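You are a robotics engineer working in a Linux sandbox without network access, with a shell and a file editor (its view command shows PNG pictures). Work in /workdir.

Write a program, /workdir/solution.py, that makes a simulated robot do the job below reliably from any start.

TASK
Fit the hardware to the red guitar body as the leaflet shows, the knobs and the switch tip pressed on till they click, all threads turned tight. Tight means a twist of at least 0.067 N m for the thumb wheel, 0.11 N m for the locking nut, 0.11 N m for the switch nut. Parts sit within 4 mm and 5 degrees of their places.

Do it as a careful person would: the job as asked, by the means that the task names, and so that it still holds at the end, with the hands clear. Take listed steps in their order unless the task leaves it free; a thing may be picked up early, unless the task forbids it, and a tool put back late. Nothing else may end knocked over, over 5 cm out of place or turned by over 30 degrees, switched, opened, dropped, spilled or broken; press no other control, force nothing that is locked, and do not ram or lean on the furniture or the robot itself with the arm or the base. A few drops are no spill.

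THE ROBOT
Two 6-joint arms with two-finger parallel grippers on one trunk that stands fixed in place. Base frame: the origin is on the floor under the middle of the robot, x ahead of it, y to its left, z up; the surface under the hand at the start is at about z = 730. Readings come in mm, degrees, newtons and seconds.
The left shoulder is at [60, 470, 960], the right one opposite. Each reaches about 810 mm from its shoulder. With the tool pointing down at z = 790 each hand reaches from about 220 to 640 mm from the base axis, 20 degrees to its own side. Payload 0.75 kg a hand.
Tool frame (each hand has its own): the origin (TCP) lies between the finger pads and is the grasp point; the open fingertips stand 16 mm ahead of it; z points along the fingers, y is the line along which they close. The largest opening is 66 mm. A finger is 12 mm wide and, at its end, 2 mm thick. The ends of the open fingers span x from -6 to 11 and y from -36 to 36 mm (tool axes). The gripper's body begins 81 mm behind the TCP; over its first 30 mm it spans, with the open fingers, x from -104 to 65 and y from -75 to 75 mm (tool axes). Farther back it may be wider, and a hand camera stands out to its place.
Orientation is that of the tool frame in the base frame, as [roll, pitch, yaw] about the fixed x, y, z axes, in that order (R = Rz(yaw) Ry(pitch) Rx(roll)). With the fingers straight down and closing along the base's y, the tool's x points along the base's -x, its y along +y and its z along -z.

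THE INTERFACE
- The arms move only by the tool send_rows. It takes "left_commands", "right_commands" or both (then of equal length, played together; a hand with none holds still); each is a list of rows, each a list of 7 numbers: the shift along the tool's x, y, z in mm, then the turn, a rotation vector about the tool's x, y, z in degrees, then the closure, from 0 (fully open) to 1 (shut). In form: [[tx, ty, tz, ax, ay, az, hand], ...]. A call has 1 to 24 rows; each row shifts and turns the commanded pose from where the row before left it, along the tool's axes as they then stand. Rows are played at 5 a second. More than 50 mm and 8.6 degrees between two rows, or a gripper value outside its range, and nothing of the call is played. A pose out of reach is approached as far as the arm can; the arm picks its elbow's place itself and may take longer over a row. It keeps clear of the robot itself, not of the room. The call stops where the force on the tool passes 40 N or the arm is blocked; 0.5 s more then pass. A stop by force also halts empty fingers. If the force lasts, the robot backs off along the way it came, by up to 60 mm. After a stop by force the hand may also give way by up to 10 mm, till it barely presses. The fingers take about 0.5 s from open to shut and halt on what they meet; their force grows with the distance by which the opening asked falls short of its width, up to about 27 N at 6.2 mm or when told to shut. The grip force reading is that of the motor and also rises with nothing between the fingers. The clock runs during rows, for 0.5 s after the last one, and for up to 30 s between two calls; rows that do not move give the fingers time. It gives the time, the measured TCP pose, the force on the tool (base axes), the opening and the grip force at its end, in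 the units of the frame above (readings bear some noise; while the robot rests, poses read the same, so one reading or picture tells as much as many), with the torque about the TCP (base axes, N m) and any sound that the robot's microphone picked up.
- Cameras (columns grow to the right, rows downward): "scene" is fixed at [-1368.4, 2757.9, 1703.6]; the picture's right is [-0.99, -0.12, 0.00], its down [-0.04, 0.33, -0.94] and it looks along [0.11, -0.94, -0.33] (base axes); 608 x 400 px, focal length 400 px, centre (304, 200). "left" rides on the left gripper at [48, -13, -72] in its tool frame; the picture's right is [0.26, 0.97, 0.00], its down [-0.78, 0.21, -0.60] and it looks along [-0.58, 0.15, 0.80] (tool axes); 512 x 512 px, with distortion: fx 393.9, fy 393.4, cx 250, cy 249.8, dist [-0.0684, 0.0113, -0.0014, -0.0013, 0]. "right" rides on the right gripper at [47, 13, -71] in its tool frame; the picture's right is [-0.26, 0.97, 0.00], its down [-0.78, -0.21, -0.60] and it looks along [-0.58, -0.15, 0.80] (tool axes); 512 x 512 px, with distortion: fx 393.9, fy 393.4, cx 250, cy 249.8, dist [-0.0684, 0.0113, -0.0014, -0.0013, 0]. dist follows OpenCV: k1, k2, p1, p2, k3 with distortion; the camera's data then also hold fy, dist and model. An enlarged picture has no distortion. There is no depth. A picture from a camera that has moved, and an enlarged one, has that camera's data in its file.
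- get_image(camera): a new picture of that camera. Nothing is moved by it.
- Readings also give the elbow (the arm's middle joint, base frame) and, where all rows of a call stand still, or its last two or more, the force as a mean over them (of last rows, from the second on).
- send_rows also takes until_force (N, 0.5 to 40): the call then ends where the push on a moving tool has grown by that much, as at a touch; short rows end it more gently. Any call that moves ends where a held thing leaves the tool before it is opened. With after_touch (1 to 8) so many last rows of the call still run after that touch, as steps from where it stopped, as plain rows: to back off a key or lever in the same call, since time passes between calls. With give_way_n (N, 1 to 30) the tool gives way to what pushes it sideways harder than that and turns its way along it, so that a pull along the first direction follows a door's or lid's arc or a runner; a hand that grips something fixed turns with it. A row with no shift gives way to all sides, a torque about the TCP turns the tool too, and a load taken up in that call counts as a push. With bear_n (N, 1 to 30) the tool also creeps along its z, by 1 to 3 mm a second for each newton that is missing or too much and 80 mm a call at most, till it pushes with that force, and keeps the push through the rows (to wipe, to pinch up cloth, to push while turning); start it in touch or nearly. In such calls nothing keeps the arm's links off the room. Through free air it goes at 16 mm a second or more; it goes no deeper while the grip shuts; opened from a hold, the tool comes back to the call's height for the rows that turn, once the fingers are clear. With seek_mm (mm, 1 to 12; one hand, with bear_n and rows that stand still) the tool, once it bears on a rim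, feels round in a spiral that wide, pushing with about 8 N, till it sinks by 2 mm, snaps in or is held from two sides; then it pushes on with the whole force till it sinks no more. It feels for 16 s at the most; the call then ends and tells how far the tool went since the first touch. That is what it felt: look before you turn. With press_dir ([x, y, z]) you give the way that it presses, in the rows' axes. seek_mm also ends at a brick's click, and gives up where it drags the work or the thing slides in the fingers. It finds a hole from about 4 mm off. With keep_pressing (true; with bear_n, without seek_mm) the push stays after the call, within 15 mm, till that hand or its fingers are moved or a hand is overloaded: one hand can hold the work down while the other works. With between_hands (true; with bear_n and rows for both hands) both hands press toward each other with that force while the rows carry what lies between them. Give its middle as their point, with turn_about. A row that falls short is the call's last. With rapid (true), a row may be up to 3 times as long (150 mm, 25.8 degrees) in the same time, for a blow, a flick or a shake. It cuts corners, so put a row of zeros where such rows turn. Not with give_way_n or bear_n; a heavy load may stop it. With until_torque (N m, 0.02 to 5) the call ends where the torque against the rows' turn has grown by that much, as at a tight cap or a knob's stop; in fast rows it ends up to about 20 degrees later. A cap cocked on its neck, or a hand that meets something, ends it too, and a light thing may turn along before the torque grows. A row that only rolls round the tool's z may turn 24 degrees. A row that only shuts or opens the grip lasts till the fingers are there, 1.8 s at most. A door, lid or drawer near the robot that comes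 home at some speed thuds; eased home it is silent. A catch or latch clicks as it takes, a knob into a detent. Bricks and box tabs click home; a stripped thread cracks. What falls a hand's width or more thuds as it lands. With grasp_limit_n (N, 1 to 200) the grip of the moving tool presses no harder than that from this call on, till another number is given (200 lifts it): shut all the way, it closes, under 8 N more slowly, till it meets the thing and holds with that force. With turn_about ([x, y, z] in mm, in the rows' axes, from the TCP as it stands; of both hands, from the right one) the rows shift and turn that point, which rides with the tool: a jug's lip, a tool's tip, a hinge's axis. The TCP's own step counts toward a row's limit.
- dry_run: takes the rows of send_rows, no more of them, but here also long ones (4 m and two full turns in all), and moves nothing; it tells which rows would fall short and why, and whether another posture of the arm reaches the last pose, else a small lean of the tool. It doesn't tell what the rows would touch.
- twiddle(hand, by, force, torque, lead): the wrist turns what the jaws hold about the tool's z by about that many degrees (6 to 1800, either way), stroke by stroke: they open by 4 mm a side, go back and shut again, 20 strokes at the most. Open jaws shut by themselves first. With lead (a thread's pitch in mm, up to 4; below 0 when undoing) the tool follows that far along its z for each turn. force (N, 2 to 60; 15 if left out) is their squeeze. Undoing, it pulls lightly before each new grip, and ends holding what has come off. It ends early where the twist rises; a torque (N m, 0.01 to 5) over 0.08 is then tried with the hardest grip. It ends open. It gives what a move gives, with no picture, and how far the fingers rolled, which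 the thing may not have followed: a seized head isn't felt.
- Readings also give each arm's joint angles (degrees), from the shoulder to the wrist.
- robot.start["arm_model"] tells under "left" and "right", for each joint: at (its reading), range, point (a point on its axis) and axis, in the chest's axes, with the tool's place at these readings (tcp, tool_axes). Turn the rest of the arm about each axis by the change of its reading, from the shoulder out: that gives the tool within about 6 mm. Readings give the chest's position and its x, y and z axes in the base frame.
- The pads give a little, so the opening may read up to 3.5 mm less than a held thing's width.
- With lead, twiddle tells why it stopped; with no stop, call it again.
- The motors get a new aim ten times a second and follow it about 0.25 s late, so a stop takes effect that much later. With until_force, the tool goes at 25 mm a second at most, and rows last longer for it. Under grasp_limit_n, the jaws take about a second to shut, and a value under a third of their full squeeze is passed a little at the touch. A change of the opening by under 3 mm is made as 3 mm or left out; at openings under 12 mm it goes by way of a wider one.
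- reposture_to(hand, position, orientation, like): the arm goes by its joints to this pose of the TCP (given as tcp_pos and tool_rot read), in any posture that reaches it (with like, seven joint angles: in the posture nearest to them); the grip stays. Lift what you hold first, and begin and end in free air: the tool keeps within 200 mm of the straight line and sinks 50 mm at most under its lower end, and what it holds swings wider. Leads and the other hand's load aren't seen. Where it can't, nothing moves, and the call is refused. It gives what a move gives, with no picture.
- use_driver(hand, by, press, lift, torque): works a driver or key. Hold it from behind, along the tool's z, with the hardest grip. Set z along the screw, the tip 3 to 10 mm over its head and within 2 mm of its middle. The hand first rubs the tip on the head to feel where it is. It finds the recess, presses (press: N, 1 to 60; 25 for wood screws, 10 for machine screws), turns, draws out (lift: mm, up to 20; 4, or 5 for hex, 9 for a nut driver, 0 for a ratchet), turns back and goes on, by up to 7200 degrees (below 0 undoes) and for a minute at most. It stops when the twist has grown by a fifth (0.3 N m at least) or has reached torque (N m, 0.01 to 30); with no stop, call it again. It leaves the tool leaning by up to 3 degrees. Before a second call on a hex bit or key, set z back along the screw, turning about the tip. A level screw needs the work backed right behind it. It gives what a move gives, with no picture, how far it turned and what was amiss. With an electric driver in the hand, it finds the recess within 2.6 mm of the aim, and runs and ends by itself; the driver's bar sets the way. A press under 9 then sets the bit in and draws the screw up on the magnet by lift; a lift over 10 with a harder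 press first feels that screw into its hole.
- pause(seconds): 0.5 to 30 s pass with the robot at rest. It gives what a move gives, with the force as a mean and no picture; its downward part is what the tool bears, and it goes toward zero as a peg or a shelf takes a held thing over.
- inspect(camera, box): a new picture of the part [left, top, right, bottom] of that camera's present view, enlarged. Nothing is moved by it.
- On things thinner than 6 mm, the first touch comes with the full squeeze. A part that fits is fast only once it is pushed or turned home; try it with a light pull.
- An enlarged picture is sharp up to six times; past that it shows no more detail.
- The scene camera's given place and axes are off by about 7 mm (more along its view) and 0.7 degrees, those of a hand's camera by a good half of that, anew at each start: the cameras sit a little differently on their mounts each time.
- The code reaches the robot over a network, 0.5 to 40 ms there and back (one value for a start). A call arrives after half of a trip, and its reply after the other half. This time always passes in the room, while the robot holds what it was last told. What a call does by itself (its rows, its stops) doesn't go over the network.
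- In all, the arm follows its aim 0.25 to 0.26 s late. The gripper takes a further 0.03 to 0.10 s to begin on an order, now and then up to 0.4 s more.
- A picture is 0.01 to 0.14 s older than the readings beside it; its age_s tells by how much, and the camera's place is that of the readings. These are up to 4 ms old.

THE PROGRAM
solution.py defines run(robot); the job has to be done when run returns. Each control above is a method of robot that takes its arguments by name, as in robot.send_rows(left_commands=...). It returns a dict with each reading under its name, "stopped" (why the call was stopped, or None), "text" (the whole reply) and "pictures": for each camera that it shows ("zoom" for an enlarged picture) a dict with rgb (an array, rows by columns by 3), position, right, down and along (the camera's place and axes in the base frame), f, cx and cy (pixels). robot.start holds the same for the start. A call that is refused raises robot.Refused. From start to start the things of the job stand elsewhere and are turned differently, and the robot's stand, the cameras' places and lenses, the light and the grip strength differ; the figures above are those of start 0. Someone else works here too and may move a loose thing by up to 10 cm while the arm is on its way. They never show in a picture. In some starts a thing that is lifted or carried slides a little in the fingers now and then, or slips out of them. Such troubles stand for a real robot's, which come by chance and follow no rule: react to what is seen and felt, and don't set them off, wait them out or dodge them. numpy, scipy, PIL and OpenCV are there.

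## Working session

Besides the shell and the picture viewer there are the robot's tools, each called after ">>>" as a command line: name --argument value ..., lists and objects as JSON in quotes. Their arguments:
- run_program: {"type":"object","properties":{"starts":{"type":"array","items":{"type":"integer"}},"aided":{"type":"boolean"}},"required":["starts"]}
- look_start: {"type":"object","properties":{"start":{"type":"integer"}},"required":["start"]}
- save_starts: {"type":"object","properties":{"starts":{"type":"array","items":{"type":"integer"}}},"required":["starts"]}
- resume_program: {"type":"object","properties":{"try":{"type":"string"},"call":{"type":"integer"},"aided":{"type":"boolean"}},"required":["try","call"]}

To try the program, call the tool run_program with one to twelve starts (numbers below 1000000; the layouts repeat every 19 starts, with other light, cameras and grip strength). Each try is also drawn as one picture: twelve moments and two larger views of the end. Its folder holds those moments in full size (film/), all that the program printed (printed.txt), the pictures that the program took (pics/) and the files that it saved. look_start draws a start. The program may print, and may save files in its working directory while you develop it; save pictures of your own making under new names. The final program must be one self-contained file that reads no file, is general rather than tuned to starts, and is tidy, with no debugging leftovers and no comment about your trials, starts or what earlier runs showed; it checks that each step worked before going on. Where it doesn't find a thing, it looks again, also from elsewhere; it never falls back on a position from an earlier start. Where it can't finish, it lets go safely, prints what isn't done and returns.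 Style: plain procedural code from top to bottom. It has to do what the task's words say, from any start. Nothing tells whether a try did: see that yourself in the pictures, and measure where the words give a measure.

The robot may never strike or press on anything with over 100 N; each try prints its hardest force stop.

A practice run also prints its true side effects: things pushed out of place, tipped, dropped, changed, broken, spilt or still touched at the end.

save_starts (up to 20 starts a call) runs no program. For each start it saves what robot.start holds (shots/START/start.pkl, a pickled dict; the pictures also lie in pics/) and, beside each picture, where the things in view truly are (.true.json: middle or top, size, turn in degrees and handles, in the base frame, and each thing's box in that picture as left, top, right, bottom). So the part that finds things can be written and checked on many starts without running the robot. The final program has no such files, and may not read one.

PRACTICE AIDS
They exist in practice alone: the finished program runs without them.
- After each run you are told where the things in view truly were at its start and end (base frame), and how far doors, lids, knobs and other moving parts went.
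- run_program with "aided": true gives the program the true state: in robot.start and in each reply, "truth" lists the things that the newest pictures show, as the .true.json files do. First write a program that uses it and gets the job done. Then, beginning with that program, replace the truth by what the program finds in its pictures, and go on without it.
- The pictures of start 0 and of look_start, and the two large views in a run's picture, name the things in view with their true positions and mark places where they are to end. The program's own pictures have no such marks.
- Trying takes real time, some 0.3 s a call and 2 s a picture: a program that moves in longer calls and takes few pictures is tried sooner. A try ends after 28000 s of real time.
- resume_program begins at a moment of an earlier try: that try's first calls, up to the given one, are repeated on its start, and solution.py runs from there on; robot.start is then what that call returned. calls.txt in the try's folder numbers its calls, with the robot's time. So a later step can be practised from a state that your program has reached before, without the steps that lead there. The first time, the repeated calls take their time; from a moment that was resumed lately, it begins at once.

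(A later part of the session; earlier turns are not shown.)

View /workdir/pics/m4.png

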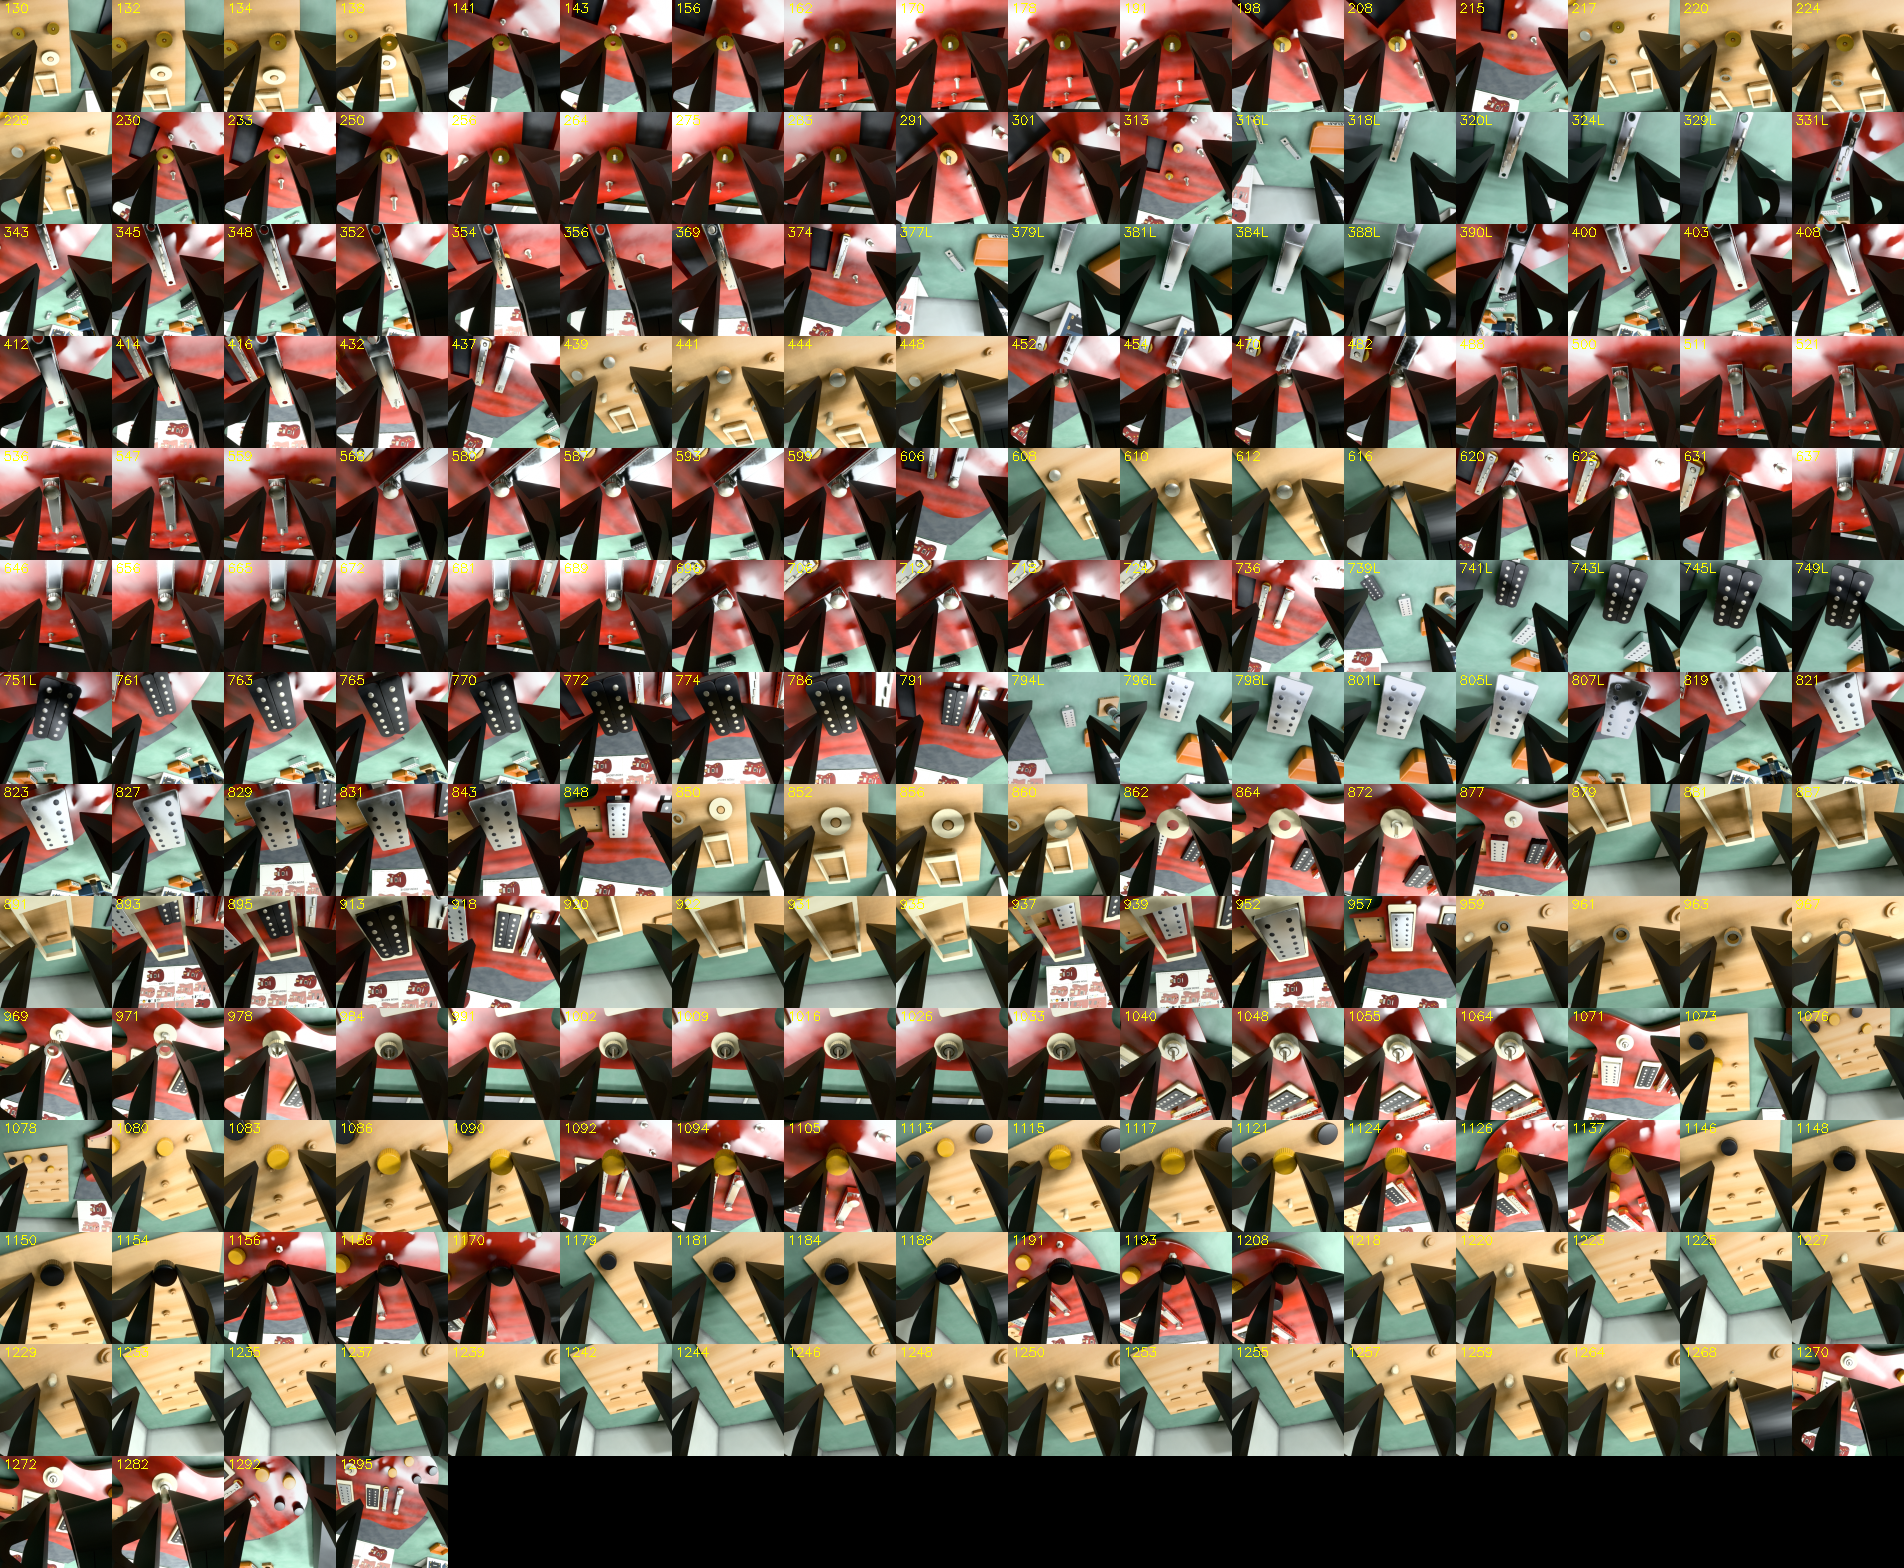

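View /workdir/pics/s151.png

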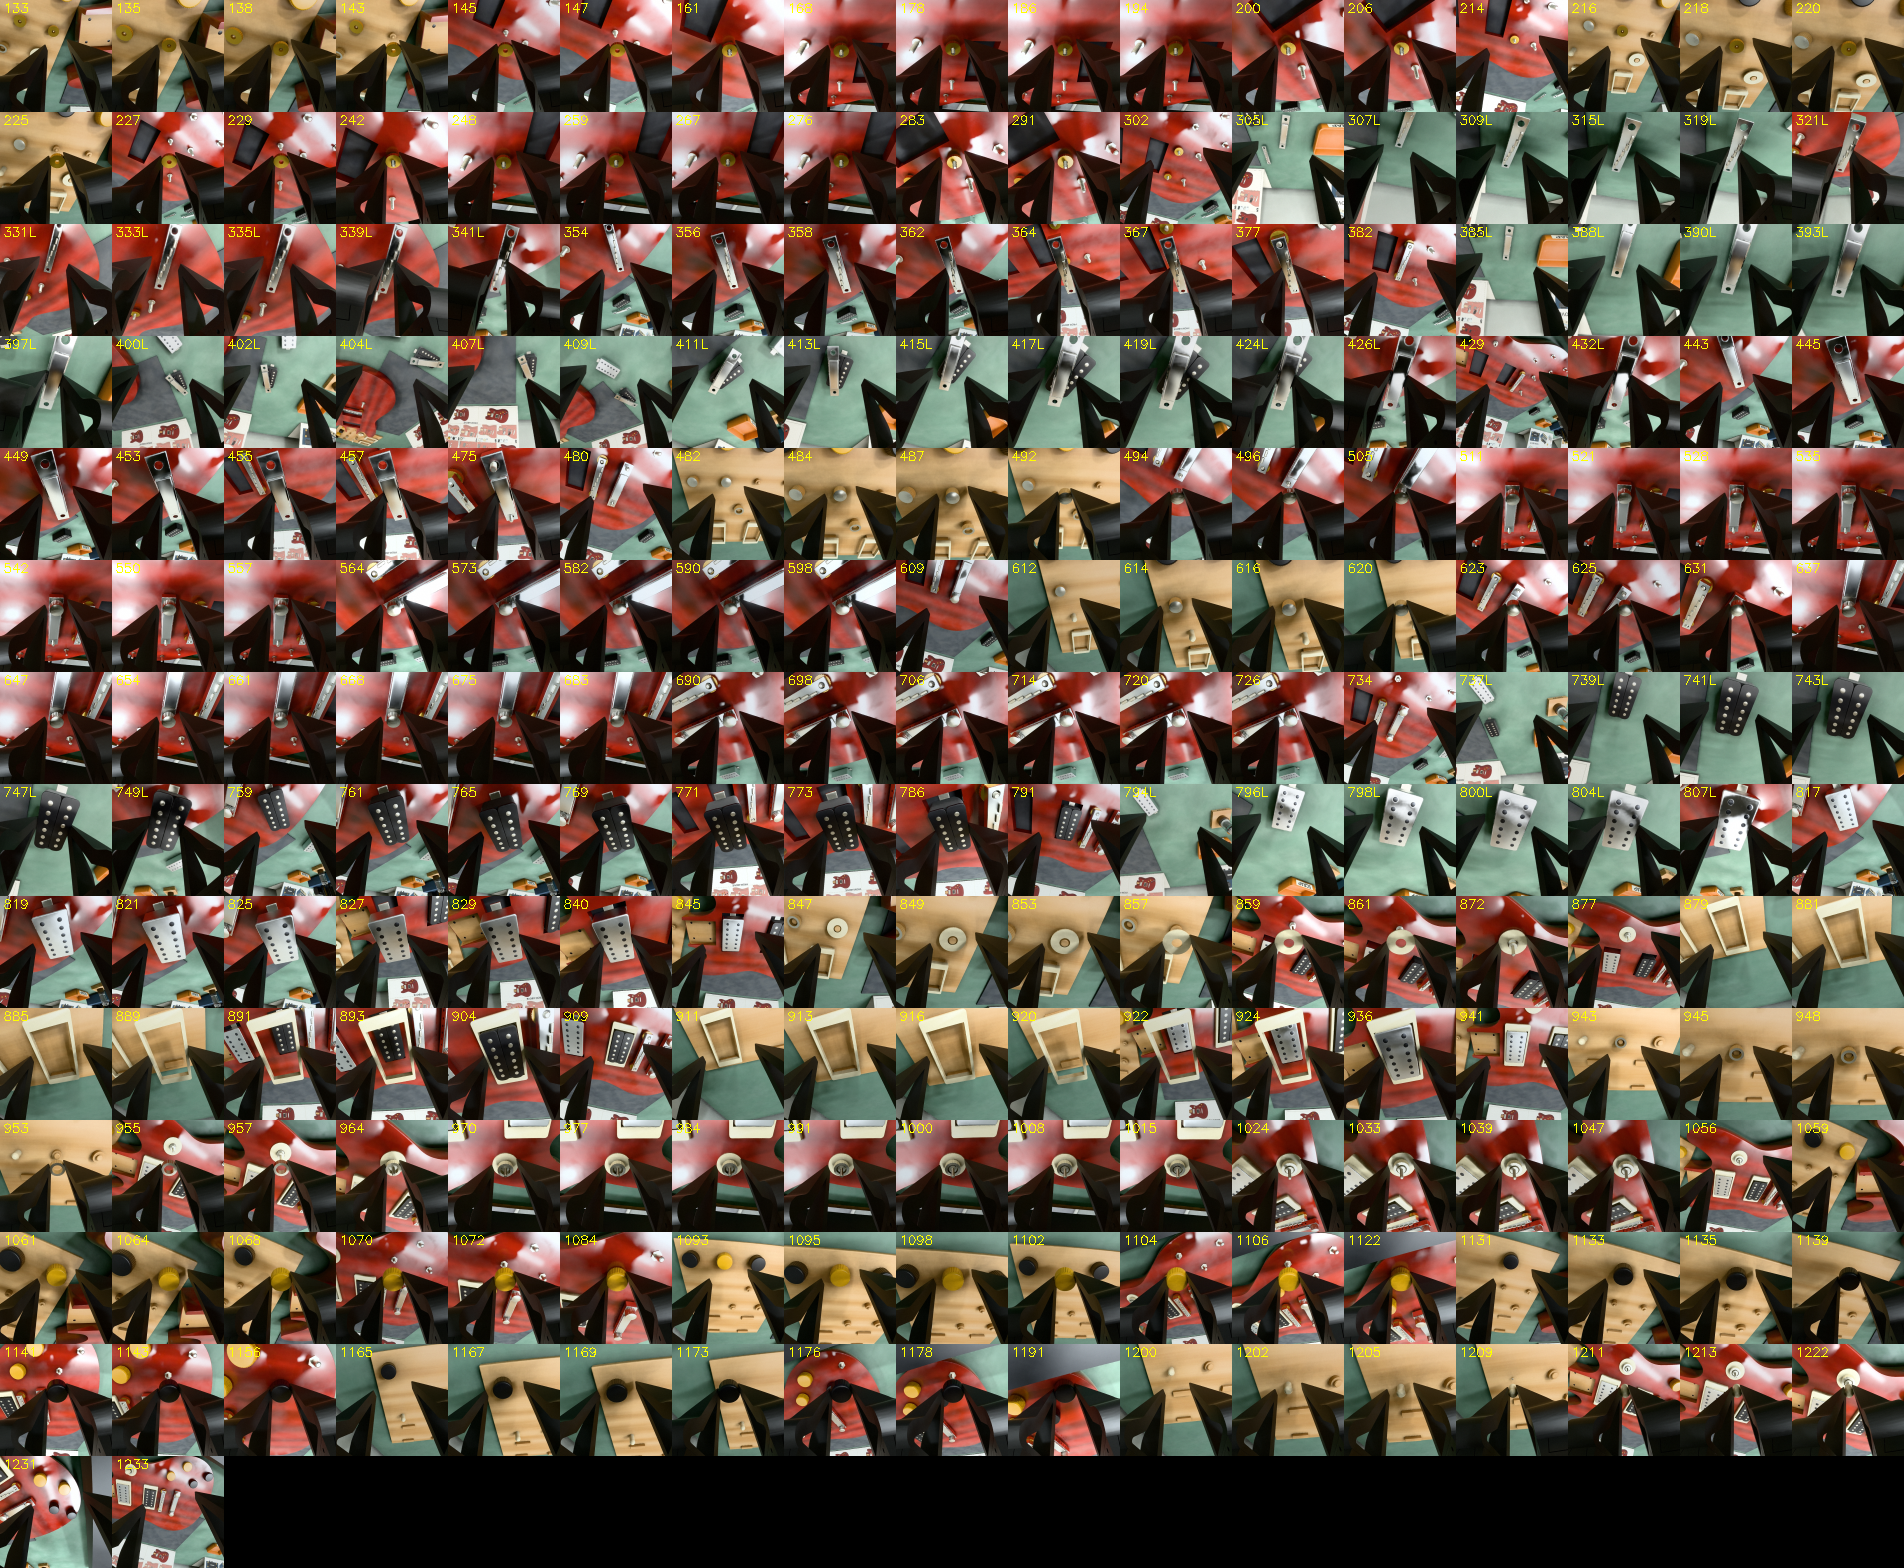

